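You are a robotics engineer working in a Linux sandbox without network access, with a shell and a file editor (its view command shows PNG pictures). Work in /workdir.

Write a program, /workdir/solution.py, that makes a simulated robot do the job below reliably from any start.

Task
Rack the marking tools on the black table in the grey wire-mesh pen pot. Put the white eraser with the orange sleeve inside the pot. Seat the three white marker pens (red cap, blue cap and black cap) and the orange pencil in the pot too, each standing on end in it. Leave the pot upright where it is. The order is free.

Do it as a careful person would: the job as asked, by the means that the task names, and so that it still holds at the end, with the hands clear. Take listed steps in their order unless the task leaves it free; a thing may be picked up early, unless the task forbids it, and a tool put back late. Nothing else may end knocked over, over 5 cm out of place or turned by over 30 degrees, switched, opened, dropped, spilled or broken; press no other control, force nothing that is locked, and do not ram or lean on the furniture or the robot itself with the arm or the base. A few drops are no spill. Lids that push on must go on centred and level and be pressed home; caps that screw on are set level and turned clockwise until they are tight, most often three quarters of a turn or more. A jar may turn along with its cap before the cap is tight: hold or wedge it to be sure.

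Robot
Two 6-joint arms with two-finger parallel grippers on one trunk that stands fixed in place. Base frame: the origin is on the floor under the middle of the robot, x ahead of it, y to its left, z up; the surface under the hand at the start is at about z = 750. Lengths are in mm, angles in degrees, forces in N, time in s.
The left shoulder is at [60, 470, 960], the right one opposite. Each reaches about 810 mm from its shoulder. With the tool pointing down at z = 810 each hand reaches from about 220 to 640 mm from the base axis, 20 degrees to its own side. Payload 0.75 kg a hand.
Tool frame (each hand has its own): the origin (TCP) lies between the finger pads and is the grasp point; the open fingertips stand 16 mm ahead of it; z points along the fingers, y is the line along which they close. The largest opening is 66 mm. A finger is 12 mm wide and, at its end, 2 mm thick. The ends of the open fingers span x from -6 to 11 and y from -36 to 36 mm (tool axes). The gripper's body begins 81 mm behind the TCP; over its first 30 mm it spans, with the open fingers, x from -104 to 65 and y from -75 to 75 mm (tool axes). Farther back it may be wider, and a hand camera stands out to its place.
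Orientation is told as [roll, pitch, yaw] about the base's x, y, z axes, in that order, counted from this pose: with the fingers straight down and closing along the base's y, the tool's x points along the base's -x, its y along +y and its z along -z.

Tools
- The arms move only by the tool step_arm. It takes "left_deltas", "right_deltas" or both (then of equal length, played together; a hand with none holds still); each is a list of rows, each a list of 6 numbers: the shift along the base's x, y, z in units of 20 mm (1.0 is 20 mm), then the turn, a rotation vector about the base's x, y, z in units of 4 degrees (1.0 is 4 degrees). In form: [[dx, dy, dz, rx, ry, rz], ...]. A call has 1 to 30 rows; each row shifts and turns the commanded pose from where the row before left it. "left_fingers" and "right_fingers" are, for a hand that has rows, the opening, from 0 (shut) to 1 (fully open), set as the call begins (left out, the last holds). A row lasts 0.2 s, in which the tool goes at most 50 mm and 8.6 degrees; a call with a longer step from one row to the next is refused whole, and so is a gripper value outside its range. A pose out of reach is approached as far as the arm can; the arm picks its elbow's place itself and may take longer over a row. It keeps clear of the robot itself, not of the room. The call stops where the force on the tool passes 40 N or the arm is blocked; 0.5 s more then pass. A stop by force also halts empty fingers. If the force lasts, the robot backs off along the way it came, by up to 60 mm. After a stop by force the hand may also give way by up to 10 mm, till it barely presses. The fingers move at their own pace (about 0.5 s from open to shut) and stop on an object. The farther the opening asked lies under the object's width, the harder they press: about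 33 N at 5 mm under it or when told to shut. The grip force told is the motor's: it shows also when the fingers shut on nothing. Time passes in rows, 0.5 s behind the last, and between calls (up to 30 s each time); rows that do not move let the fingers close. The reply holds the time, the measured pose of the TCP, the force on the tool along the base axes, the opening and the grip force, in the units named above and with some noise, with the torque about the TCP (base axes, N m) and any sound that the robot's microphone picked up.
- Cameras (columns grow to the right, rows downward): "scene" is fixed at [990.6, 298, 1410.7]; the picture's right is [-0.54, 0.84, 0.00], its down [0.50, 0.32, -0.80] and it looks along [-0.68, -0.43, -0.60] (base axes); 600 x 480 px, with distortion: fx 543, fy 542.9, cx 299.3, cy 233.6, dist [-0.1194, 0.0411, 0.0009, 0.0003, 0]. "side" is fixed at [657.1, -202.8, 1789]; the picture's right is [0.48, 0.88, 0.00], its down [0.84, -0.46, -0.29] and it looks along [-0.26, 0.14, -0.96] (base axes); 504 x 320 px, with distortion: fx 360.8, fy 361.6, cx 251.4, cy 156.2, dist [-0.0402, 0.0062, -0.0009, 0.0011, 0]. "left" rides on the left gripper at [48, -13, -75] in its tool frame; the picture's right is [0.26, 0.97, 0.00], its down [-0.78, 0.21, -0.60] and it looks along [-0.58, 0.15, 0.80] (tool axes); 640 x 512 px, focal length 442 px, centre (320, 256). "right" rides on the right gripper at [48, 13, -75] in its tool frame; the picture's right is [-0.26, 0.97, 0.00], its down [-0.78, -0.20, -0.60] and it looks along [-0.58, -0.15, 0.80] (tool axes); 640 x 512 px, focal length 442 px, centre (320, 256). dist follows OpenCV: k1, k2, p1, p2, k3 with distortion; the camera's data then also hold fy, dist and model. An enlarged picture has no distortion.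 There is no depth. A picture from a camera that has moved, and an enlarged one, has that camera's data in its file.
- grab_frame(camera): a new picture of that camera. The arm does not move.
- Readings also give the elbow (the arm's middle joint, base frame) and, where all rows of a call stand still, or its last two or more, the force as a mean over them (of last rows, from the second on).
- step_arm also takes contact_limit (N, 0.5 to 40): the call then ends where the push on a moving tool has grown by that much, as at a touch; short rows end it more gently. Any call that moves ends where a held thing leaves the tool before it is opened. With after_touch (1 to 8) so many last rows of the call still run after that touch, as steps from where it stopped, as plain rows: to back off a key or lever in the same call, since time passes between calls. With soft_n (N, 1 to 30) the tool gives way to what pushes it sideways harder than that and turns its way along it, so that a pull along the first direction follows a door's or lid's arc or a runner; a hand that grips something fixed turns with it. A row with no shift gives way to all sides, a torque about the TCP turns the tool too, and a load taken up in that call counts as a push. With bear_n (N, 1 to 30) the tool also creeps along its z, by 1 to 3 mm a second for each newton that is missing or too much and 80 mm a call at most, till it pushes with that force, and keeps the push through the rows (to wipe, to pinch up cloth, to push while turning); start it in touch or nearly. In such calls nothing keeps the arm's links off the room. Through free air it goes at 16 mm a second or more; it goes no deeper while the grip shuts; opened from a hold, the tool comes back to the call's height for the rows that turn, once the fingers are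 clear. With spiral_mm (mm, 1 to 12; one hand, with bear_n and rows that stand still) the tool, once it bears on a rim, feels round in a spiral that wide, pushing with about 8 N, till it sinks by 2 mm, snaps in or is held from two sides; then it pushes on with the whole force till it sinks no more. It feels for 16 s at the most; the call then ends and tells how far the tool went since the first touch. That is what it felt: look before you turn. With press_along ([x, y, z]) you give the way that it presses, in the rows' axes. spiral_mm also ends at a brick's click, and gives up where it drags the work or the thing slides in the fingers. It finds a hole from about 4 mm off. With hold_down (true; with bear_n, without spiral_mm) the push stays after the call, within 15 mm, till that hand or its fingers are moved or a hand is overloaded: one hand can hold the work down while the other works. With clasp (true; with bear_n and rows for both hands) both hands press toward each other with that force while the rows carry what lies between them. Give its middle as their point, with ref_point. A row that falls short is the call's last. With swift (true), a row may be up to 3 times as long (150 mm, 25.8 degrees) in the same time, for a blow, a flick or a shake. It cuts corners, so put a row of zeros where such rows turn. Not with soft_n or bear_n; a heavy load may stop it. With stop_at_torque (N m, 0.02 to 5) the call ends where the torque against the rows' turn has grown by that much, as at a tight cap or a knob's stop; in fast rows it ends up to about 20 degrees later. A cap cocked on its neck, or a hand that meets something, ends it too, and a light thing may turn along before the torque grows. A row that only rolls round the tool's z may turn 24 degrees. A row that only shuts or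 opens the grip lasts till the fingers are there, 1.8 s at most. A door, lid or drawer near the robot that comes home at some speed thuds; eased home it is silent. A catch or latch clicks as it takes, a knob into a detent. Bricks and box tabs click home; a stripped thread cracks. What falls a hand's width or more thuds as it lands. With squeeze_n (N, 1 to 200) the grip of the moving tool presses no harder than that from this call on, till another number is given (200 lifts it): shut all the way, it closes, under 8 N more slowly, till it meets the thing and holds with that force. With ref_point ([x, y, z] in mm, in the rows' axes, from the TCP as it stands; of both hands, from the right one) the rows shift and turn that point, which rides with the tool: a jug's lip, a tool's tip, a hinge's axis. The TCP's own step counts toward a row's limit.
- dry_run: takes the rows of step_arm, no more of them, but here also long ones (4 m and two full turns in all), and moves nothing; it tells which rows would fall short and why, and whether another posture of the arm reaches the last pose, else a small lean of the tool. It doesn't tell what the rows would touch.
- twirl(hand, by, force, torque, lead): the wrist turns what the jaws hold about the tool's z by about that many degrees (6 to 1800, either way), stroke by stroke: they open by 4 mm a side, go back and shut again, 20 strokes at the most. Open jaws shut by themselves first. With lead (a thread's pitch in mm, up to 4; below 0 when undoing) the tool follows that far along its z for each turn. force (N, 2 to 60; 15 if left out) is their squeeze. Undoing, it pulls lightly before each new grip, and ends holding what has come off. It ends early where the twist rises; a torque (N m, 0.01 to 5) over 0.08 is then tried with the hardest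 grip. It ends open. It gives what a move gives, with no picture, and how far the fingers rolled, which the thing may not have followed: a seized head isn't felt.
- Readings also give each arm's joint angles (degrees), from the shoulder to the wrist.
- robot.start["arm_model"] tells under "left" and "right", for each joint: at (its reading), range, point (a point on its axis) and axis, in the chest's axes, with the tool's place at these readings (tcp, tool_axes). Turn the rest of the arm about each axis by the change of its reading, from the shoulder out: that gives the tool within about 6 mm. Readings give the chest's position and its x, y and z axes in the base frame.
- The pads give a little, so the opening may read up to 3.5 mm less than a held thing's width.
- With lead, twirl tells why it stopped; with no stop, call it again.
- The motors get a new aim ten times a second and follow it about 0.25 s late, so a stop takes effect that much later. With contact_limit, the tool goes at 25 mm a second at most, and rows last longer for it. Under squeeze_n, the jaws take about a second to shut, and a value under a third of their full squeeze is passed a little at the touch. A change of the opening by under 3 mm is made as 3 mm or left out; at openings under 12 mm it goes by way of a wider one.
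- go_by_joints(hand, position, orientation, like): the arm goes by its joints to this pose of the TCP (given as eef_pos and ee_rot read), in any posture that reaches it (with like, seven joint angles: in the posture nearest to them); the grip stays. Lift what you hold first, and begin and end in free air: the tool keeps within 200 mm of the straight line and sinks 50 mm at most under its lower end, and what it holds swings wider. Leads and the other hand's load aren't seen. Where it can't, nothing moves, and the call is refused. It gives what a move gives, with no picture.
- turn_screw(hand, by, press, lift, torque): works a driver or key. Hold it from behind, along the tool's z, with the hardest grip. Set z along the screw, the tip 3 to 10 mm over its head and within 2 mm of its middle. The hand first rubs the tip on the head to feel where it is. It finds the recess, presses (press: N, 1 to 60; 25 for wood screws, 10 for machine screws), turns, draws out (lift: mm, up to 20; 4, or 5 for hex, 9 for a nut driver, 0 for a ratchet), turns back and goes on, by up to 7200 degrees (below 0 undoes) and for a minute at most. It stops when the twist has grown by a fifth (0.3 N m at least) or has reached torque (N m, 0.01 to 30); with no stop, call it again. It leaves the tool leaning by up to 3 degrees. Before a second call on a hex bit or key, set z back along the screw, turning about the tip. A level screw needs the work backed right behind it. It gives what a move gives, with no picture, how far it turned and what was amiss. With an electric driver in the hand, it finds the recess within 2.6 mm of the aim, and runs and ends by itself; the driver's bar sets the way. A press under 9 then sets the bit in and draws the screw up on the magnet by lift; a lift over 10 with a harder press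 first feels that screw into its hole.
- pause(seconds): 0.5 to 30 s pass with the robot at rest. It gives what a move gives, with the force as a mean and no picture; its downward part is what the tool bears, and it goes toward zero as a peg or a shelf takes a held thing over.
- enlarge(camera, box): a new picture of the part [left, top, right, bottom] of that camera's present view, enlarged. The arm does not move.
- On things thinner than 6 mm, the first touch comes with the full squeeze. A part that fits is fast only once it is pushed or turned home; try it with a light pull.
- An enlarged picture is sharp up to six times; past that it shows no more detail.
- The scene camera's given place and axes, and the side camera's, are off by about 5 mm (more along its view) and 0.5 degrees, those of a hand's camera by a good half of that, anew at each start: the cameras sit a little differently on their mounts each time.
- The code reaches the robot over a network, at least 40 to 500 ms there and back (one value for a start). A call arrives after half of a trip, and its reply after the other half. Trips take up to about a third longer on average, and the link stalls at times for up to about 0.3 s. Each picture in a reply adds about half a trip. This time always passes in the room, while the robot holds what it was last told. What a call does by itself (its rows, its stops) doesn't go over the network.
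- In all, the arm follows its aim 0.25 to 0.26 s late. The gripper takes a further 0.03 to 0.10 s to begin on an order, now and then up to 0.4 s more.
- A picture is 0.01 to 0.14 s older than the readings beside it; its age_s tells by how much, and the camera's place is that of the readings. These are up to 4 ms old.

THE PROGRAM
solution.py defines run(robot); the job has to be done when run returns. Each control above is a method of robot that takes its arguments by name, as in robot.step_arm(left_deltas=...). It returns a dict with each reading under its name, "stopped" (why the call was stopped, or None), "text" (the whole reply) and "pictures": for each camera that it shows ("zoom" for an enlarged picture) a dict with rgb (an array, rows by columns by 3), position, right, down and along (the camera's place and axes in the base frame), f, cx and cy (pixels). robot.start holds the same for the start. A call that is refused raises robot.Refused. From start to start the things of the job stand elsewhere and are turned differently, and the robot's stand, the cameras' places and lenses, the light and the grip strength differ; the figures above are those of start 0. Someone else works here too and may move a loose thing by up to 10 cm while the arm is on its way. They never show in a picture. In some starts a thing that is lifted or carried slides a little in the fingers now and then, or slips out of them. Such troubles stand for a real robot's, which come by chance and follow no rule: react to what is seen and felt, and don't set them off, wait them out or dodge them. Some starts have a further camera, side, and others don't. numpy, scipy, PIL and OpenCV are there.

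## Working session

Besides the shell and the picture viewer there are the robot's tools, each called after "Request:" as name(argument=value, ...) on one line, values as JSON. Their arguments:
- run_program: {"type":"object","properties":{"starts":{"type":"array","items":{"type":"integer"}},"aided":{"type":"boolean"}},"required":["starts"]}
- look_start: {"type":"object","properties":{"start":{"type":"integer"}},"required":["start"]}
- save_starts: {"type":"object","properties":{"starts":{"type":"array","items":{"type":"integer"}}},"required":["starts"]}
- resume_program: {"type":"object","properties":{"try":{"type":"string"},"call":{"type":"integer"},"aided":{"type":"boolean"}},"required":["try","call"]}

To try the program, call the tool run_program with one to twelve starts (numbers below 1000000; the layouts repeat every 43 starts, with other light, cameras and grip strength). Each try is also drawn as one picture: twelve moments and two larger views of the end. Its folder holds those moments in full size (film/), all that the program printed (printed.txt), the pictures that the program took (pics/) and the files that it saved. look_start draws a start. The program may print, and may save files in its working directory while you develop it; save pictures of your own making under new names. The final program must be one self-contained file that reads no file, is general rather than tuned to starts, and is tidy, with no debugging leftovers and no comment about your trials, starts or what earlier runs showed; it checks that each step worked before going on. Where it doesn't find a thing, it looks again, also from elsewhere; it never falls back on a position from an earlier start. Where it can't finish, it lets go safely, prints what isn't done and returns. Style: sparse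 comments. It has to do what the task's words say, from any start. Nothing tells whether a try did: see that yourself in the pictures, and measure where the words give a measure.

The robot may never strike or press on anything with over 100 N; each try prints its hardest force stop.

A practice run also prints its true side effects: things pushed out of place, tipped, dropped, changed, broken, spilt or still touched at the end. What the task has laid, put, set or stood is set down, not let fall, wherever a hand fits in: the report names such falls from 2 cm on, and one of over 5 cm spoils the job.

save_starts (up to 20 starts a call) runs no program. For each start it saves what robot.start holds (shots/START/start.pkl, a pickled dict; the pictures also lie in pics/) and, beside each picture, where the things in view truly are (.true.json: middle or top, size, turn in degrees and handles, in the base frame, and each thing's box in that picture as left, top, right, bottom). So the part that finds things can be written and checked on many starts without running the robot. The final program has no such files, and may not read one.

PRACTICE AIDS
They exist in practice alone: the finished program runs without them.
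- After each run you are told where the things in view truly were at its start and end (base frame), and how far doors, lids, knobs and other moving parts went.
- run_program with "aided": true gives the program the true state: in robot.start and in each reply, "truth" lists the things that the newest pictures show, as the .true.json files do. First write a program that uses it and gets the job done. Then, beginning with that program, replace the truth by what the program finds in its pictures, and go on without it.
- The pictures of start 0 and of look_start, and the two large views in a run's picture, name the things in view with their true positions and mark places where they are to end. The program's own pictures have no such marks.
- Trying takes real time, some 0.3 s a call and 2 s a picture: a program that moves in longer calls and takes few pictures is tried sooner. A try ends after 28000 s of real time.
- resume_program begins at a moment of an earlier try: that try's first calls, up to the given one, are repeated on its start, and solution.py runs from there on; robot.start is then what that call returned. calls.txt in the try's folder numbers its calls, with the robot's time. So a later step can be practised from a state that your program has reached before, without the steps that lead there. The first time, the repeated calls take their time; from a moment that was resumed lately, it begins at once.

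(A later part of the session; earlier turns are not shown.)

```bash
cd /workdir/dev && ls && wc -l [a-k]_*.py && cat i_plan.py
```

```text
a_geom.py
b_view.py
brief.sh
build.sh
c_model.py
cal.pkl
d_search.py
dv.py
e_kin.py
f_belief.py
g_arm.py
h_eyes.py
i_plan.py
j_job.py
kin.py
load.py
meas.py
meas2.py
mont.py
old
p1.py
p2.py
p3.py
p4.py
p5.py
probe_lib.py
sub.py
t1.py
t10.py
t11.py
t12.py
t13.py
t14.py
t15.py
t16.py
t17.py
t18.py
t19.py
t2.py
t20.py
t21.py
t22.py
t23.py
t24.py
t25.py
t26.py
t27.py
t28.py
t29.py
t3.py
t30.py
t31.py
t32.py
t33.py
t34.py
t35.py
t36.py
t37.py
t38.py
t39.py
t4.py
t40.py
t41.py
t42.py
t43.py
t44.py
t45.py
t46.py
t47.py
t48.py
t49.py
t5.py
t50.py
t51.py
t52.py
t53.py
t54.py
t55.py
t56.py
t57.py
t58.py
t59.py
t6.py
t60.py
t61.py
t62.py
t63.py
t64.py
t65.py
t66.py
t67.py
t68.py
t69.py
t7.py
t70.py
t71.py
t72.py
t73.py
t74.py
t75.py
t76.py
t77.py
t78.py
t79.py
t8.py
t80.py
t80b.py
t81.py
t82.py
t83.py
t9.py
v_a1.py
v_a2.py
v_old.py
x1.py
x2.py
x3.py
x4.py
x5.py
z_debug.py
   101 a_geom.py
    86 b_view.py
   272 c_model.py
   266 d_search.py
    82 e_kin.py
   137 f_belief.py
   144 g_arm.py
   394 h_eyes.py
   409 i_plan.py
   460 j_job.py
  2351 total


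# ---------------------------------------------------------------- planning

STAND_FRONT, STAND_TOP = 178, 845
AZIMUTHS = np.radians(np.arange(-165, 181, 15))
SAFE_LOW, SAFE_HIGH = vec(305, -400), vec(590, 300)

# Tilts, leans and skews of the tool on a lying thing.
USUAL_ANGLES = (0, 12, 24, 36, 47), (0, 8), (0, 20)
ALL_ANGLES = (0, 8, 16, 24, 32, 40, 45, 49, 52), (0, 6, 12, 16), (0, 10, 20, 30, 38)


class Room:
    """What the hands have to keep clear of."""

    def __init__(self, belief, skip=(), bumps=()):
        self.pot = belief.pose("pot").p if "pot" in belief.base else None
        self.balls = np.vstack([*belief.balls(skip).values(), *bumps, NO_BALL])

    def gap(self, balls, table=True):
        (x, y, z), r = balls[:, :3].T, balls[:, 3]
        gaps = [np.maximum(x - STAND_FRONT, z - STAND_TOP),
                np.maximum(np.hypot(x - 60, np.abs(y) - 470) - 100, z - 1000),
                (cdist(balls[:, :3], self.balls[:, :3]) - self.balls[:, 3]).min(1)]
        if table:
            gaps.append(z - TABLE)
        if self.pot is not None:
            gaps.append(wall_gap(x - self.pot[0], y - self.pot[1], z))
        return float((np.min(gaps, 0) - r).min())

    def veiled(self, eye, points):
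        """The share of these points on the table that the eye sees only through the pot."""
        if self.pot is None or not len(points):
            return 0.0
        t = np.linspace(0, POT.height / (eye[2] - TABLE), 12)[:, None, None]
        return (norm((points + t * (eye - points) - self.pot)[..., :2], axis=2) < POT.radius + 5).any(0).mean()

    def arm_gap(self, hand, q, tool, carried=None):
        balls = [finger_balls(FULL_OPENING), body_balls(hand)] + ([] if carried is None else [carried])
        return self.gap(np.vstack([placed(np.vstack(balls), tool), link_balls(hand, q)]))


def wall_gap(x, y, z):
    across = np.hypot(x, y) - (POT.radius + POT.inner) / 2
    return np.hypot(across, np.maximum(z - TABLE - POT.height + 1.7, 0)) - 1.8


def route(belief, hand, goal, room, carried=None):
    """How far the shoulder has to rise on the way to a posture."""
    start, ts = belief.q[hand], np.linspace(0, 1, 25)
    best = (-math.inf, 0)
    for lift in np.radians([0, 5, 10, 16, 24, 34, 46]):
        path = [between(start, goal, lift, t) for t in ts]
        gaps = np.array([room.arm_gap(hand, q, belief.tool(hand, q=q), carried) for q in path])
        wanted = np.minimum(35, np.minimum(gaps[0] - 4 + 150 * ts, gaps[-1] - 4 + 150 * (1 - ts)))
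        best = max(best, (min((gaps - wanted).min(), 0), -lift))
        if best[0] >= 0:
            break
    return -best[1]


def viewpoint(belief, hand, target, azimuth, tilt, distance, rolled=False, watched=()):
    """The posture nearest to the wished one from which the hand's camera sees a target past the fingers."""
    best, room = (math.inf, None), Room(belief)
    for turn in np.radians([0, 20, -20, 45, -45, 75, -75, 110, -110, 150, -150]):
        for more in np.radians([0, 15, -20, 30, 45]):
            for farther in (0, 50, 110, 190):
                R = pointing(azimuth + turn, tilt + more) @ rot_z(math.pi * rolled)
                ray = vec(48, 0, -75) + (distance + farther) * vec(-0.4, 0, 0.92)
                tool = Pose(target - R @ ray, R)
                q = belief.joints(hand, tool)
                cost = abs(turn) + 1.5 * abs(more) + farther / 120 + awkwardness(q)
                cost += 4 * room.veiled(tool(vec(48, 0, -75)), watched)
                if cost < best[0] and room.arm_gap(hand, q, tool) > 45:
                    best = (cost, q)
    return best[1]


def grip_width(name, grip):
    return 2 * float(SHAPES[name].half @ np.abs(grip.R[1]))


def squared(grip):
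    """The grip as the closing fingers leave it: centred and flat against the pads."""
    k = 1 + np.argmax(np.abs(grip.R[1, 1:]))
    turn = turn_between(grip.R[:, k] * np.sign(grip.R[1, k]), vec(0, 1, 0))
    turned = Pose(PINCH, rot_of(turn)) @ grip.moved(-PINCH)
    return Pose(turned.p * (1, 0, 1), turned.R)


def foot_of(name, grip):
    """The free end of a held thing and the direction from it to the fingers, in the tool frame."""
    back = grip.R[:, 0] * -math.copysign(1, grip.p @ grip.R[:, 0])
    return grip.p - back * SHAPES[name].length / 2, back


def slant_of(name, grip):
    back = foot_of(name, grip)[1]
    return math.atan2(back[0], -back[2])


class Grasp:
    """The pose of a thing in the tool frame as the fingers reach it, and where it is to go next."""

    def __init__(self, name, grip, cost, goal, opening=None):
        self.name, self.grip, self.cost, self.goal = name, grip, cost, goal
        self.width = grip_width(name, squared(grip))
        self.opening = opening or self.width + 16

    def tool(self, pose):
        return pose @ self.grip.inv()


def side_grasp(name, pose, cost, goal, end, tilt, inset, rolled=False, lean=0, skew=0):
    """The tool points along a lying thing, or skew to it, with its fingertips on the table at inset from one end."""
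    along = -end * unit(pose.R[:, 0] * (1, 1, 0))
    across, ahead, sine = np.cross(UP, along), bearing(heading(along) + rad(skew)), math.sin(rad(skew))
    width, height = 2 * SHAPES[name].half @ np.abs(across @ pose.R), 2 * (pose.p[2] - TABLE)
    rear = height * (1 if name == "eraser" else 0.75) * math.tan(rad(tilt + (20 if rolled else 13)))
    front = 11 * math.cos(rad(tilt))
    opening = (width + 16 - max(abs(skew) / 7, abs(lean) / 3) + (rear + front) * abs(sine)) / math.cos(rad(skew))
    rise = (opening + width) / 2 * math.sin(rad(abs(lean))) / (0.45 * height)
    leaning = rot_of(ahead * rad(lean))
    R = leaning @ pointing(heading(ahead), rad(tilt)) @ rot_z(math.pi * rolled)
    spot = pose.p - along * (SHAPES[name].length / 2 - inset) + across * sine * (rear - front) / 2
    tool = Pose(spot - R @ vec(-3 if rolled else 8, 0, 16), R)
    tool = tool.moved(leaning[:, 2] * (TABLE - placed(finger_points(opening), tool)[:, 2].min()) / leaning[2, 2])
    holds = rise < (1.5 if name == "eraser" else 1) and opening <= FULL_OPENING
    cost += 1.5 * rise ** 3 + (skew / 30) ** 2 if holds else math.inf
    return Grasp(name, tool.inv() @ pose, cost, goal, opening)


def top_grips(name, pose, tilts):
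    """Grips from above on a thing that stands, across the eraser's thin side; each with its tilt and cost."""
    foot, top = ends(name, pose)
    inset = 9 if name == "eraser" else 22 if name == "pencil" and pose.R[2, 0] > 0 else 14
    upright = rot_of(turn_between(UP, top - foot))
    for turn, tilt, rolled in itertools.product(range(0, 360, 180 if name == "eraser" else 45), tilts, (0, 1)):
        R = upright @ pointing(heading(pose.R[:, 1]) + rad(turn), rad(tilt)) @ rot_z(math.pi * rolled)
        tool = Pose(top - inset * unit(top - foot) - R @ vec(2.5, 0, 16), R)
        yield tool.inv() @ pose, tilt, 0.3 * rolled + 6 * abs(R[2, 1])


def onward_grasps(name, pose):
    """Grasps by one end, from which a thing goes into the pot or, if it is the lying eraser, onto its end."""
    if on_end(pose):
        return [Grasp(name, grip, cost, "pot") for grip, _, cost in top_grips(name, pose, (16, 8, 23, 0, 31, 40))]
    if name == "eraser":
        return [side_grasp(name, pose, abs(tilt - 42) / 30, "stand", end, tilt, 9)
                for end in (1, -1) for tilt in (42, 48, 35)]
    return [side_grasp(name, pose, abs(tilt - 40) / 60, "pot", end, tilt, 22 if name == "pencil" and end > 0 else 13)
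            for end in (1, -1) for tilt in (40, 47, 32, 24)]


def relay_grasps(name, pose, tilts, leans, skews):
    """Grasps that serve only to lay a thing down in a handier place."""
    if on_end(pose):
        return [Grasp(name, grip, cost + tilt / 60, "stand" if name == "eraser" else "lay")
                for grip, tilt, cost in top_grips(name, pose, tilts)]
    middle = SHAPES[name].length / 2
    leans, skews = ({sign * angle for angle in angles for sign in (1, -1)} for angles in (leans, skews))
    ways = itertools.product((1, -1), tilts, (middle, 0.3 * middle + 2), (False, True), leans, skews)
    return [side_grasp(name, pose, 0.3 * rolled + 0.4 * (inset < middle) + abs(tilt - 12) / 80, "lay",
                       end, tilt, inset, rolled, lean, skew)
            for end, tilt, inset, rolled, lean, skew in ways if abs(skew) < 2 * inset]


class Placing:
    """Where a held thing is set down, along which line it comes, and how far it keeps aside at the rim."""

    def __init__(self, cost=math.inf, pose=None, way=UP, goal="pot", aside=0 * UP):
        self.cost, self.pose, self.way, self.goal, self.aside = cost, pose, way, goal, aside

    def tool(self, grip, height=0.0):
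        return (self.pose @ grip.inv()).moved(self.way * height / self.way[2] + self.aside * (height > 60))


def line_gaps(room, feet, leans, radius):
    """The room about pens that stand at these places from the pot's middle, with these slopes."""
    near = room.balls[norm(room.balls[:, :2] - room.pot[:2], axis=1) < 70] - (*room.pot[:2], FLOOR, 0)
    gap = POT.bore - radius - np.maximum(norm(feet, axis=1), norm(feet + leans * (POT.height - POT.floor), axis=1))
    feet, ways = np.c_[feet, 0 * gap], unit(np.c_[leans + 0 * feet, 0 * gap + 1])
    for ball in near:
        gap = np.minimum(gap, norm(np.cross(ball[:3] - feet, ways), axis=1) - ball[3] - radius)
    return gap


def free_lines(name, room, later):
    """Feet on the pot's floor and directions along which a pen goes in, with their costs."""
    r, depth = SHAPES[name].radius, POT.height - POT.floor
    spots = grid(32.5, 2.5)
    upright = line_gaps(room, spots, 0, r)
    spots = spots[(upright > min(upright.max() - 2, -6)) & (norm(spots, axis=1) < POT.bore - r)]
    leans = np.array([(0, 0)] + [math.tan(rad(lean)) * bearing(rad(a))[:2]
                                 for lean in (4, 8, 12, 16) for a in range(0, 360, 30)])
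    cost = np.zeros(len(spots))
    if later:
        others = grid(25, 5)
        others = others[norm(others, axis=1) < 26]
        kept = np.minimum(line_gaps(room, others, 0, 9), (cdist(spots, others) - 18) / 3)
        if later > 1:
            kept = np.minimum(np.minimum(kept[:, :, None], kept[:, None]), (cdist(others, others) - 18) / 3).max(2)
        cost = 0.2 * np.maximum(5.5 - kept.max(1), 0) ** 2
    feet, cost, leans = np.repeat(spots, len(leans), 0), np.repeat(cost, len(leans)), np.tile(leans, (len(spots), 1))
    gap, steep, top = line_gaps(room, feet, leans, r), norm(leans, axis=1), feet + leans * depth
    ahead = (top * unit(leans)).sum(1)
    topple = np.sqrt(np.maximum(ahead ** 2 + (POT.bore - r) ** 2 - (top ** 2).sum(1), 0)) - ahead
    if name == "pencil":
        cost += np.where(steep > 0.1, 0.06 * topple + 1 - ahead / (norm(top, axis=1) + 1), 3)
    else:
        cost += np.where(steep > 0.1, 1 + 0.06 * topple, 8 * steep)
    cost += 0.25 * np.maximum(5.5 - gap, 0) ** 2
    if later:
        shoulder = min(SHOULDER.values(), key=lambda s: norm(s - room.pot))
        cost += 0.04 * (25 - feet @ unit(unit((room.pot - shoulder)[:2]) + (0.5, 0)))
    order = np.argsort(cost)
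    kinds = np.c_[np.round(feet / 7.5), np.round(top / 12)][order]
    order = order[np.sort(np.unique(kinds, axis=0, return_index=True)[1])][:120]
    return [(cost[k] - cost.min(), vec(*(feet[k] + room.pot[:2]), FLOOR), unit(np.r_[leans[k], 1]))
            for k in order if gap[k] > min(gap.max() - 2, 0.5)]


class Planner:
    """Chooses grasps and placings for one thing, as the room stands now."""

    def __init__(self, eyes, name, bumps, wary):
        self.belief, self.name, self.room = eyes.belief, name, Room(eyes.belief, [name], bumps)
        self.bare, self.clear, self.known = eyes.bare, eyes.clear, {}
        self.cameras = [view.told.p for view in eyes.fixed.values()]
        self.wish_to_see = 6 if wary else 1.5 if name == "pencil" else 0.5
        later = sum("marker" in other and other not in eyes.racked and other != name for other in TOOLS)
        self.lines = None if name == "eraser" else free_lines(name, self.room, later)

    def hand_cost(self, hand, tool, opening, way=UP, rises=(0, 25, 60)):
        """Awkwardness and closeness to other things, in a pose and on the way down to it."""
        tools = [tool.moved(rise * way) for rise in rises]
        joints, cost = [], 0.0
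        for raised in tools:
            joints.append(self.belief.joints(hand, raised))
            cost += awkwardness(joints[-1]) * 1.4 / len(rises)
            if cost == math.inf:
                return cost
        fingers = finger_points(opening)
        roomy = 6 if norm((tool.p - self.room.pot)[:2]) < 50 else 12
        for raised, q in zip(tools, joints):
            tips = self.room.gap(placed(fingers, raised), table=False)
            if tips <= 1.5:
                return math.inf
            body = self.room.gap(np.vstack([placed(body_balls(hand), raised), link_balls(hand, q)]))
            if body < 6:
                return math.inf
            cost += max(0, 1 - tips / roomy) + max(0, 1 - body / 20)
        low = placed(fingers, tool)
        low = low[low[:, 2] < TABLE + 9]
        return cost + (3 * max(0, 1 - self.clear(low).min() / 8) if len(low) else 0)

    def eraser_into_pot(self, hand, grip):
        """The eraser stays upright while the fingers take it as far down as they fit."""
        opening = grip_width("eraser", grip) + 5
        foot, back = foot_of("eraser", grip)
        R = pointing(0, slant_of("eraser", grip)) @ rot_z(math.pi)
        R = rot_of(turn_between(R @ back, UP)) @ R
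        points = placed(np.vstack([finger_points(opening), placed(Eraser.balls, grip)]), Pose(-R @ foot, R))
        options = {}
        for x, y in grid(24, 1.5)[np.abs(grid(24, 1.5)[:, 1]) < 5]:
            for drop in range(0, 43, 3):
                across, z = np.hypot(points[:, 0] + x, points[:, 1] + y), points[:, 2] + FLOOR + drop
                outside = (across > POT.inner) & (z < TABLE + POT.height)
                gap = (np.where(outside, -9, wall_gap(across, 0, z)) - points[:, 3]).min()
                if gap > 1.6:
                    cost = drop / 4 + 0.25 * max(4 - gap, 0) ** 2 + (20 - abs(x)) / 25
                    options.setdefault((x // 8, drop // 9), []).append((cost, x, y, drop))
        best = Placing()
        for cost, x, y, drop in sorted(map(min, options.values())):
            slope = np.clip(R[0, 2] / R[2, 2], (-17 - x) / POT.height, (17 - x) / POT.height)
            for azimuth in AZIMUTHS if best.pose is None else ():
                tool = Pose(self.room.pot * (1, 1, 0), rot_z(azimuth)) @ Pose(vec(x, y, FLOOR + drop) - R @ foot, R)
                way = unit(slope * bearing(azimuth) + UP)
                total = cost + self.hand_cost(hand, tool, opening, way, (0, 15, 135))
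                swept = np.vstack([placed(Eraser.balls, (tool @ grip).moved(rise * way)) for rise in (0, 60)])
                if total < best.cost and depths(swept, self.room.balls).max() < -1:
                    best = Placing(total, tool @ grip, way)
        return best

    def obscurity(self, hand, tool, grip):
        """How badly the fixed cameras would show a held pen swinging in the fingers."""
        q, (foot, back) = self.belief.joints(hand, tool), foot_of(self.name, grip)
        if q is None:
            return 1.0
        points = tool(foot + np.linspace(0, 70, 6)[:, None] * back)
        arm = arm_balls(hand, q, tool, grip_width(self.name, grip))
        shown = max(np.mean(~behind(eye, points, arm)) * abs(unit(eye - points[0]) @ tool.R[:, 1])
                    for eye in self.cameras)
        return max(1 - shown / 0.35, 0)

    def pen_into_pot(self, hand, grip):
        foot, back = foot_of(self.name, grip)
        turns = []
        for azimuth in AZIMUTHS:
            R = pointing(azimuth, slant_of(self.name, grip)) @ rot_z(math.pi)
            tools = [Pose(self.room.pot + 60 * UP + x * bearing(azimuth) - R @ foot, R) for x in (0, -25)]
            if min(awkwardness(self.belief.joints(hand, tool)) for tool in tools) < 3:
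                turns.append((self.wish_to_see * self.obscurity(hand, tools[0].moved(90 * UP), grip), R))
        least = min((unseen for unseen, _ in turns), default=0)
        options = [(cost + drop / 6 + unseen - least, R, spot + way * drop, way)
                   for unseen, R in turns for cost, spot, way in self.lines for drop in (0, 7, 14)]
        best = Placing()
        for cost, R, spot, way in sorted(options, key=lambda entry: entry[0]):
            if cost > best.cost - 0.1:
                break
            R = rot_of(turn_between(R @ back, way)) @ R
            tool = Pose(spot - R @ foot, R)
            cost += self.hand_cost(hand, tool, grip_width(self.name, grip) + 8, way, (0, 25, 150))
            if cost < best.cost:
                shifts, radius = grid(8, 1), SHAPES[self.name].radius
                gaps = line_gaps(self.room, (spot - self.room.pot)[:2] + shifts, way[:2] / way[2], radius)
                aside = shifts[np.argmax(np.minimum(gaps, 11) - 0.1 * norm(shifts, axis=1))]
                best = Placing(cost, tool @ grip, way, aside=np.r_[aside, 0])
        return best

    def onto_table(self, hand, grip, goal):
        """A bare spot from which the thing is easily taken further, lying or standing."""
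        name, slant = self.name, slant_of(self.name, grip)
        if goal == "stand":
            R = pointing(0, slant) @ rot_z(math.pi)
        else:
            R = pointing(0, -slant % math.pi - math.pi / 2)
        rest = resting(name, Pose(R=R @ grip.R))
        if name != "eraser":
            rest = Pose(rest.p, rot_of(turn_between(R @ grip.R[:, 0], rest.R[:, 0])) @ R @ grip.R)
        opening = grip_width(name, grip) + 10
        rest = rest.moved(UP * max(0, TABLE - 1 - placed(finger_points(opening), rest @ grip.inv())[:, 2].min()))
        spots = grid(420, 30) + (450, 0)
        spots = spots[((spots > SAFE_LOW) & (spots < SAFE_HIGH)).all(1)]
        options, here = [], self.belief.pose(name).p
        for azimuth in AZIMUTHS:
            balls = placed(SHAPES[name].balls, Pose(R=rot_z(azimuth) @ rest.R))[:, :2] + spots[:, None]
            others = cdist(balls.reshape(-1, 2), self.room.balls[:, :2]).min(1).reshape(len(spots), -1) - 9
            margin = np.min([self.bare(balls), others, norm(balls - self.room.pot[:2], axis=2) - POT.radius - 15,
                             np.minimum(balls - SAFE_LOW, SAFE_HIGH - balls).min(2) + 40], (0, 2)) - SHAPES[name].radius
            cost = 2.5 * np.maximum(1 - margin / 45, 0) + norm(spots - here[:2], axis=1) / 400
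            options += [(c, azimuth, *spot) for c, spot in zip(cost[margin > 14], spots[margin > 14])]
        best, nexts = Placing(), onward_grasps(name, resting(name, rest))
        least = min(grasp.cost + self.onward_cost(taker, grasp, True) for taker in HANDS for grasp in nexts)
        tried = 0
        for cost, azimuth, x, y in sorted(options):
            if cost + least > best.cost - 0.5 - tried / 100 or least == math.inf:
                break
            pose = Pose((x, y, 0), rot_z(azimuth)) @ rest
            cost += self.hand_cost(hand, pose @ grip.inv(), opening)
            if cost < best.cost:
                tried += 1
                cost += self.best_grasp(resting(name, pose), nexts, best.cost - cost, rough=True)[0]
                if cost < best.cost:
                    best = Placing(cost, pose, UP, goal)
        return best

    def placing(self, hand, grip, goal):
        if goal != "pot":
            return self.onto_table(hand, grip, goal)
        return self.eraser_into_pot(hand, grip) if self.name == "eraser" else self.pen_into_pot(hand, grip)

    def onward_cost(self, hand, grasp, rough):
        grip = squared(grasp.grip)
        if grasp.goal != "pot" and rough:
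            distances = {side: norm(self.room.pot - SHOULDER[side]) for side in HANDS}
            return 1 + min((distances[hand] - min(distances.values())) / 25, 2)
        if grasp.goal != "pot":
            return self.placing(hand, grip, grasp.goal).cost
        key = (hand, *np.round(foot_of(self.name, grip)[0]))
            self.known[key] = self.placing(hand, grip, "pot").cost

    def best_grasp(self, pose, grasps, bound=math.inf, rough=False, tries=8):
        options = [(grasp.cost + self.hand_cost(hand, grasp.tool(pose), grasp.opening), hand, grasp)
                   for hand in HANDS for grasp in grasps if grasp.cost < bound]
        best, balls = (math.inf, None, None), SHAPES[self.name].balls
        gap = min(self.room.gap(placed(balls, pose), table=False), 5)
        for cost, hand, grasp in sorted(options, key=lambda entry: entry[0]):
            if cost >= min(best[0], bound) or tries <= 0 and best[1]:
                break
            if self.room.gap(placed(balls, grasp.tool(pose) @ squared(grasp.grip)), table=False) < gap - 3:
                continue
            tries -= 1
            cost += self.onward_cost(hand, grasp, rough)
            if cost < best[0]:
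                best = (cost, hand, grasp)
        return best

    def grasp(self, failed, relays):
        """The hand and the grasp, if any, that bring the thing into the pot most surely; failed grasps are shunned."""
        pose = self.belief.pose(self.name)

        def fresh(grasps):
            for grasp in grasps:
                grasp.cost += 2 * sum(not differs(grasp.tool(pose), other, 20, 29) for other in failed)
            return grasps

        direct = fresh(onward_grasps(self.name, pose))
        cost, hand, grasp = self.best_grasp(pose, direct, tries=2 if direct[0].goal != "pot" else 8)
        detour = 2.5 + 3 * relays
        for tolerable, angles in ((1, USUAL_ANGLES), (5, ALL_ANGLES)):
            if cost > detour + tolerable:
                other = self.best_grasp(pose, fresh(relay_grasps(self.name, pose, *angles)), cost - detour, tries=1)
                if other[0] + detour < cost:
                    cost, hand, grasp = other[0] + detour, *other[1:]
        return hand, grasp
```

```bash
cd /workdir/dev && cat j_job.py
```

```text
# ---------------------------------------------------------------- the job

ORDER = ["eraser", "red marker", "blue marker", "black marker", "pencil"]
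ATTEMPTS = 14
FALLBACKS = {"pot": ("pot", "stand", "lay"), "stand": ("stand", "lay"), "lay": ("lay", "stand"),
             "regrip": ("lay", "pot")}


def nearer_hand(point):
    return min(HANDS, key=lambda hand: norm(SHOULDER[hand] - point))


class Job:
    def __init__(self, robot):
        self.robot, self.belief = robot, Belief()
        self.arms = Arms(robot, self.belief)
        self.eyes = Eyes(robot, self.belief, self.arms)
        self.racked, self.unconfirmed, self.last_held = self.eyes.racked, set(), {}
        self.parked = {hand: self.eyes.parking(hand) for hand in HANDS}
        self.calibrated, self.waiting, self.exit, self.goal = set(), set(), {}, {}
        self.failed, self.bumps = ({name: [] for name in TOOLS} for _ in range(2))
        self.relays, self.attempts, self.put_off, self.doubts = (dict.fromkeys(TOOLS, 0) for _ in range(4))
        self.pot_missed = self.fresh_starts = 0

    def held(self, hand):
        return next((name for name, holder in self.belief.holder.items() if holder == hand), None)

    def slipped(self, hand, name):
        return self.arms.opening[hand] < 0.45 * grip_width(name, self.belief.own_pose(name))

    def planner(self, name):
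        return Planner(self.eyes, name, self.bumps[name], self.doubts[name] > 0)

    def travel(self, hand, goal, opening=None):
        if goal is None:
            raise Setback(f"the {hand} arm can't get there")
        arms, name = self.arms, self.held(hand)
        carried = placed(SHAPES[name].balls, self.belief.own_pose(name)) if name else None
        for slowness in (1, 1.5, 2.5, 4):
            lift = route(self.belief, hand, goal, Room(self.belief, [name]), carried)
            stopped = arms.swing(hand, goal, lift, slowness, opening)
            if not stopped or "force" not in stopped:
                break
        if stopped:
            raise Setback(f"the {hand} arm stopped: {stopped}")
        if hand in arms.adrift or np.abs(goal - self.belief.q[hand]).max() > rad(1.8):
            self.attempt(arms.jump, hand, solve(hand, arms.command[hand]))

    def park(self, *hands):
        for hand in hands:
            if np.abs(self.belief.q[hand] - self.parked[hand]).max() > rad(6):
                self.travel(hand, self.parked[hand])

    def look_at(self, hand, target, azimuth, tilt, distance, **wishes):
        q = viewpoint(self.belief, hand, target, azimuth, rad(tilt), distance, **wishes)
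        self.travel(hand, q, FULL_OPENING)

    def use(self, hand):
        """Clears the other arm away; the first time, looks from several sides to learn how this one truly stands."""
        belief = self.belief
        self.park(*(other for other in HANDS if other != hand))
        if hand in self.calibrated or "pot" not in belief.base:
            return
        handy = SHOULDER[hand] + vec(330, -200 * SIDE[hand], 0)
        places = [belief.pose(name).p for name in belief.base if name not in self.racked]
        target = np.mean(sorted(places, key=lambda place: norm(place - handy))[:2] + [belief.pose("pot").p], 0)
        outward, blind = heading(target - SHOULDER[hand]) + rad((0, 25, -25)[self.fresh_starts % 3]), 0
        for turn, tilt, distance, rolled in ((0, 10, 380, False), (60, 20, 300, False), (-60, 20, 300, False),
                                             (-50, 40, 330, True), (50, 40, 330, True)):
            q = viewpoint(belief, hand, target, outward + rad(turn), rad(tilt), distance, rolled)
            if q is not None:
                self.travel(hand, q, FULL_OPENING)
                blind += not self.eyes.observe(self.eyes.view(hand))
        if blind > 2 and not any(belief.holder.values()):
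            self.start_afresh()
            raise Setback(f"the {hand} hand's pictures don't fit what is known")
        self.calibrated.add(hand)

    def missing(self):
        return [name for name in SHAPES if name not in self.belief.base]

    def survey(self):
        self.park(*HANDS)
        views = [self.eyes.view(camera) for camera in self.eyes.fixed]
        for view in views if self.belief.base else ():
            self.eyes.observe(view)
        self.eyes.discover(views, self.missing())
        self.eyes.map_table(views[0])
        return views

    def sweep(self, name):
        """Searches the table closer up: with the fixed cameras, then with those of the empty hands."""
        belief, eyes = self.belief, self.eyes
        spots = [vec(x, y, TABLE) for y in (0, 230, -230, 440, -440) for x in (330, 520, 700)]
        for camera in sorted(eyes.fixed, reverse=True):
            for spot in spots:
                view = name not in belief.base and eyes.view(camera, spot, 190)
                if view:
                    eyes.discover([view], self.missing(), spot, 130, 2)
        for spot in sorted(spots, key=lambda spot: spot[1] < 0):
            hand = "left" if spot[1] >= 0 else "right"
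            if name not in belief.base and not self.held(hand):
                self.use(hand)
                self.look_at(hand, spot, heading(spot - SHOULDER[hand]), 10, 380)
                eyes.discover([eyes.view(hand)], self.missing(), spot, 220, 4)

    def find(self, name):
        """Looks for a thing on the table and, if it left the fingers near the pot, in there or upright beside it."""
        belief = self.belief
        self.survey()
        last = self.last_held.get(name)
        if name not in belief.base and last and norm((last.p - belief.pose("pot").p)[:2]) < 200:
            hand = nearer_hand(belief.pose("pot").p)
            self.use(hand)
            self.rack(hand, name, last)
            if name not in belief.base and name != "eraser":
                spot = vec(*ends(name, last)[0][:2], TABLE + 60)
                self.look_at(hand, spot, heading(spot - SHOULDER[hand]), 25, 320)
                self.eyes.discover_upright(self.eyes.views(spot, 160, hand), name, spot)
        if name not in belief.base:
            self.sweep(name)
        if name not in belief.base and last and inside(name, last, belief.pose("pot").p, 6):
            belief.put(name, last, LOOSE)
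            self.racked.append(name)
            self.unconfirmed.add(name)
        if name not in belief.base:
            self.eyes.ruled_out[name].clear()
            self.waiting.add(name)
            for other in TOOLS if name == "pot" else [name]:
                self.attempts[other] += ATTEMPTS // 4
            raise Setback(f"the {name} can't be found")

    def look_over(self, hand, name, azimuth):
        """Makes sure from above where a thing lies."""
        belief, eyes = self.belief, self.eyes
        self.use(hand)
        for turn, distance in ((0, 240), (60, 320)):
            pose = belief.pose(name)
            self.look_at(hand, pose.p, azimuth + rad(turn), 10, distance, watched=pose(SHAPES[name].balls[::2, :3]))
            if name in eyes.observe(eyes.view(hand), hunt=name):
                eyes.sightings[name].append(belief.pose(name).p)
                return
        eyes.lose(name)
        raise Setback(f"the {name} isn't where it was")

    def approach(self, name):
        """Chooses a hand and a grasp that still fit after a near look."""
        for _ in range(4):
            planned = self.belief.pose(name)
            hand, grasp = self.planner(name).grasp(self.failed[name], self.relays[name])
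            hand = hand or nearer_hand(planned.p)
            self.look_over(hand, name, heading(-grasp.tool(planned).R[:, 0] if grasp else planned.p - SHOULDER[hand]))
            if not differs(self.belief.pose(name), planned, 7, 6):
                if grasp:
                    return hand, grasp
                self.waiting.add(name)
                self.put_off[name] += 1
                if self.put_off[name] % 3 == 0:
                    self.eyes.lose(name, for_good=True)
                raise Setback(f"there is no way to take the {name} now")
        raise Setback(f"the {name} keeps moving")

    def pick(self, hand, grasp):
        belief, arms, name = self.belief, self.arms, grasp.name
        planned = belief.pose(name)

        def tool(height):
            return grasp.tool(belief.pose(name)).moved(height * UP)

        self.travel(hand, belief.joints(hand, tool(60)), grasp.opening)
        self.exit[hand] = tool(60)
        self.failed[name].append(tool(0))
        for height, within in ((60, 6), (18, 2.5)):
            arms.go(hand, tool(height), within)
            seen = self.eyes.confirm(hand, name)
            if not seen or differs(belief.pose(name), planned, 10, 10):
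                if not seen:
                    self.eyes.lose(name)
                raise Setback(f"the {name} isn't where it was")
        arms.go(hand, tool(10), 2.0, pace=5)
        if on_end(planned):
            arms.go(hand, tool(0), 2.5, pace=3)
        else:
            arms.touch_down(hand, tool(0))
        if belief.tool(hand).p[2] > tool(5).p[2]:
            raise Setback(f"the fingers don't get down beside the {name}")
        if not -5 < arms.grip(hand, 0) - grasp.width < 5:
            arms.grip(hand, max(grasp.opening, arms.opening[hand] + 8))
            if sum(norm(other.p - planned.p) < 90 for other in self.failed[name]) >= 3:
                self.failed[name].clear()
                self.eyes.lose(name, for_good=True)
            raise Setback(f"the fingers missed the {name}")
        belief.put(name, squared(grasp.grip), HELD, hand)
        self.goal[name] = grasp.goal
        self.failed[name].pop()
        arms.go(hand, belief.tool(hand).moved(20 * UP), 20, pace=5)
        self.leave(hand)

    def leave(self, hand):
        """Goes back up the way the hand came down."""
        if hand in self.exit:
            self.arms.go(hand, self.exit[hand], 15, pace=8)
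            del self.exit[hand]

    def inspect(self, hand, name):
        """Looks at the held thing and its surroundings from all cameras; returns what they confirm."""
        belief = self.belief
        if self.slipped(hand, name):
            raise Setback(f"the {name} has slipped out")
        about, pot = belief.pose(name).p, belief.pose("pot").p
        over_pot = norm((about - pot)[:2]) < 100
        if over_pot:
            belief.loosen("pot", on_table("pot", 0.7, 0))
        views = self.eyes.views((about + pot + 50 * UP) / 2 if over_pot else about, 140, hand)
        seen = self.eyes.check_grip(views, name)
        for other in self.racked if over_pot else ():
            self.eyes.check_racked(views, other)
        return seen

    def choose_placing(self, hand, name):
        planner, options = self.planner(name), []
        for goal in FALLBACKS[self.goal[name]]:
            if goal != "stand" or name == "eraser":
                options.append(planner.placing(hand, self.belief.own_pose(name), goal))
                if options[-1].cost < 9 + self.attempts[name]:
                    break
        best = min(options, key=lambda placing: placing.cost)
        if best.pose is None:
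            raise Setback(f"there is no place for the {name}")
        return best

    def deliver(self, hand, name):
        """Takes a held thing to the pot, or to a place on the table from which it is better taken."""
        belief = self.belief
        self.inspect(hand, name)
        vouched = False
        for _ in range(5):
            placing, grip, pot = self.choose_placing(hand, name), belief.own_pose(name), belief.pose("pot").p
            top = 60 if placing.goal != "pot" else 120 if name == "eraser" else 150
            contents = {other: belief.pose(other) for other in self.racked}
            self.travel(hand, belief.joints(hand, placing.tool(grip, top)))
            seen = self.inspect(hand, name)
            if placing.goal == "pot" and "pot" not in seen and not vouched:
                self.hunt_pot(name)
                vouched = True
                continue
            if placing.goal == "pot" and self.in_doubt(name, name in seen):
                continue
            shift = (belief.pose("pot").p - pot) * (1, 1, 0)
            stirred = any(differs(belief.pose(other), pose.moved(shift), 5, 8) for other, pose in contents.items())
            if norm(shift) < 6 and not stirred and not differs(belief.own_pose(name), grip, 6, 7):
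                placing.pose = placing.pose.moved(shift * (placing.goal == "pot"))
                return self.lower(hand, name, placing, top)
        raise Setback(f"the {name} or the pot doesn't keep still")

    def in_doubt(self, name, seen):
        """Whether the grip is too unsure for the pot; a better view is then sought, and failing that a new grip."""
        before = self.doubts[name]
        if before > 2 or seen and (before or self.eyes.foot_doubt(name) < 2.2):
            return False
        self.doubts[name] += 1
        if before == 1:
            self.goal[name] = "regrip"
        return True

    def hunt_pot(self, held):
        """Looks for the pot with the arms out of the way; if that fails twice, the held thing is to be laid down."""
        self.park(*HANDS)
        views = [self.eyes.view(camera) for camera in self.eyes.fixed]
        if not self.eyes.see_pot(views):
            self.eyes.discover(views, ["pot"])
            self.pot_missed += 1
            if self.pot_missed > 1:
                self.goal[held] = "lay"
            raise Setback("the pot isn't where it was")

    def looks_into_pot(self, hand):
        """Looks down from one side after another, and yields the views of each look that shows the pot."""
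        for turn in (0, 70, -70):
            middle = self.belief.pose("pot").p + 70 * UP
            self.look_at(hand, middle, heading(middle - SHOULDER[hand]) + rad(turn), 15, 260)
            views = self.eyes.views(middle, 100, hand)
            if self.eyes.see_pot(views):
                self.pot_missed = 0
                yield views

    def watch(self, hand, name, placing):
        """Checks on the way down that the thing and the pot have kept their places."""
        belief = self.belief
        grip, pot = belief.own_pose(name), belief.pose("pot").p
        belief.loosen(name, HELD / 9)
        if name not in self.eyes.observe(self.eyes.view(hand)):
            self.inspect(hand, name)
        shift = (belief.pose("pot").p - pot) * (1, 1, 0)
        if norm(shift) > 6 or differs(belief.own_pose(name), grip, 8, 8):
            raise Setback(f"the {name} or the pot has shifted")
        placing.pose = placing.pose.moved(shift)

    def lower(self, hand, name, placing, top):
        belief, arms = self.belief, self.arms

        def tool(height):
            return placing.tool(belief.own_pose(name), height)

        self.exit[hand] = tool(top)
        for height in [h for h in (top - 8, 110, 82, 45, 12) if h < top - 5]:
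            foot = foot_of(name, belief.own_pose(name))[0]
            miss = arms.go(hand, tool(height), 2.0, (foot, PINCH), 8)
            if miss > 5 or miss > 2 and arms.borne[hand] > BEARING:
                self.bumps[name].append((*(belief.tool(hand)(foot) - 5 * UP), 5))
                raise Setback(f"something is in the way of the {name}")
            if height in (110, 45) and placing.goal == "pot":
                self.watch(hand, name, placing)
        arms.go(hand, tool(-1.5), 20, pace=3)
        if placing.goal == "pot" and name in CAPS and belief.tool(hand).p[2] > tool(2.5).p[2]:
            # Short of the floor, the cap may be resting on the rim.
            placing.pose = placing.pose.moved(3 * unit((belief.pose("pot").p - placing.pose.p) * (1, 1, 0)))
            for height in (9, -1.5):
                arms.go(hand, tool(height), 20, pace=3)
        pose = self.last_held[name] = belief.pose(name)
        arms.grip(hand, max(grip_width(name, belief.own_pose(name)) + (5 if name == "eraser" else 8), 15))
        if placing.goal == "pot":
            belief.put(name, pose, LOOSE)
            belief.loosen("pot", on_table("pot", 1.5, 0))
        else:
            self.eyes.lay(name, pose, 4)
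            self.relays[name] += placing.goal == "lay"
        arms.go(hand, belief.tool(hand).moved(placing.way * 25), 20, pace=4)
        self.leave(hand)
        if placing.goal == "pot":
            self.rack(hand, name, pose)

    def rack(self, hand, name, pose):
        """Looks into the pot, notes how everything in it stands, and counts this thing as racked if it is there."""
        belief, eyes, seen = self.belief, self.eyes, set()
        belief.put(name, pose, LOOSE)
        self.racked.append(name)
        try:
            for views in self.looks_into_pot(hand):
                for other in self.racked:
                    afresh = other == name or other in self.unconfirmed
                    if other not in seen and eyes.check_racked(views, other, afresh) > SEEN_IN_POT:
                        seen.add(other)
                self.unconfirmed -= seen
                if name in seen:
                    break
        finally:
            if name not in seen:
                belief.drop(self.racked.pop())

    def recover(self):
        """Brings the hands back into free air and notes what has been lost."""
        self.belief.loosen("pot", on_table("pot", 2.5, 0))
        for hand in HANDS:
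            self.arms.rest(hand)
            name = self.held(hand)
            if name and self.slipped(hand, name):
                self.last_held[name] = self.belief.pose(name)
                self.belief.drop(name)
            self.leave(hand)

    def start_afresh(self):
        """Forgets how the arms truly stand and where exactly the things lie."""
        belief = self.belief
        self.park(*HANDS)
        belief.forget_arms()
        self.calibrated.clear()
        self.fresh_starts += 1
        for name in TOOLS:
            if name in belief.base and name not in self.racked:
                self.eyes.lay(name, belief.pose(name))
        self.eyes.see_pot(self.survey())

    def let_go(self, hand, name):
        """Lays down a thing that can't be racked."""
        self.goal[name] = "lay"
        for _ in range(2):
            if self.held(hand) and not self.attempt(self.deliver, hand, name):
                self.attempt(self.recover)
        if self.held(hand):
            tool = self.exit[hand] = self.belief.tool(hand)
            balls = np.vstack([placed(finger_points(20), tool), *self.eyes.shapes([name])])
            self.attempt(self.arms.go, hand, tool.moved(UP * (TABLE - (balls[:, 2] - balls[:, 3]).min())), 20)
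            self.arms.grip(hand, self.arms.opening[hand] + 10)
            self.belief.drop(name)
            self.leave(hand)

    def advance(self, name):
        """One pick and one placing that bring a thing nearer to the pot."""
        if self.pot_missed > 1 and "pot" in self.belief.base and not any(self.belief.holder.values()):
            hand = nearer_hand(self.belief.pose("pot").p)
            self.use(hand)
            if not any(self.looks_into_pot(hand)):
                self.belief.drop("pot")
        for needed in ("pot", name):
            if needed not in self.belief.base:
                self.find(needed)
        if name not in self.racked:
            if not self.belief.holder[name]:
                self.pick(*self.approach(name))
            self.deliver(self.belief.holder[name], name)
            self.waiting.clear()

    def begin(self):
        for hand in HANDS:
            self.attempt(self.arms.jump, hand, self.parked[hand])
        for view in self.survey():
            self.eyes.observe(view, [name for name in TOOLS if name in self.belief.base])
            self.eyes.remember(view)

    def take_stock(self):
        """With the hands clear, makes sure that nothing counted as racked lies on the table."""
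        belief, eyes = self.belief, self.eyes
        self.park(*HANDS)
        for name in eyes.strays(eyes.view("scene")):
            if eyes.check_racked(eyes.views(belief.pose("pot").p + 70 * UP, 100), name) < 0.45:
                self.racked.remove(name)
                belief.drop(name)

    def attempt(self, step, *arguments):
        try:
            step(*arguments)
        except (Setback, self.robot.Refused, ArithmeticError, ValueError, cv2.error) as trouble:
            print(trouble)
            return False
        return True

    def next_thing(self):
        left = [name for name in ORDER if name not in self.racked and self.attempts[name] < ATTEMPTS]
        return min(left, key=lambda name: (not self.belief.holder.get(name), name in self.waiting), default=None)

    def run(self):
        self.attempt(self.begin)
        setbacks = 0
        while self.next_thing():
            name = self.next_thing()
            self.attempts[name] += 1
            setbacks = 0 if self.attempt(self.advance, name) else setbacks + 1
            if setbacks:
                self.attempt(self.recover)
            if setbacks and setbacks % 3 == 0 and "pot" in self.belief.base and not any(self.belief.holder.values()):
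                self.attempt(self.start_afresh)
            if self.belief.holder.get(name) and self.attempts[name] >= ATTEMPTS:
                self.attempt(self.let_go, self.belief.holder[name], name)
            if not self.next_thing() and "pot" in self.belief.base:
                self.attempt(self.take_stock)
        if "pot" not in self.belief.base:
            print("Not done: the pot can't be found standing upright, so nothing is known to be racked in it.")
            return
        for name in ORDER:
            if name not in self.racked:
                print(f"Not done: the {name} isn't in the pot.")
            elif name in self.unconfirmed:
                print(f"The {name} was let go in the pot, but couldn't be seen there.")


def run(robot):
    Job(robot).run()
```

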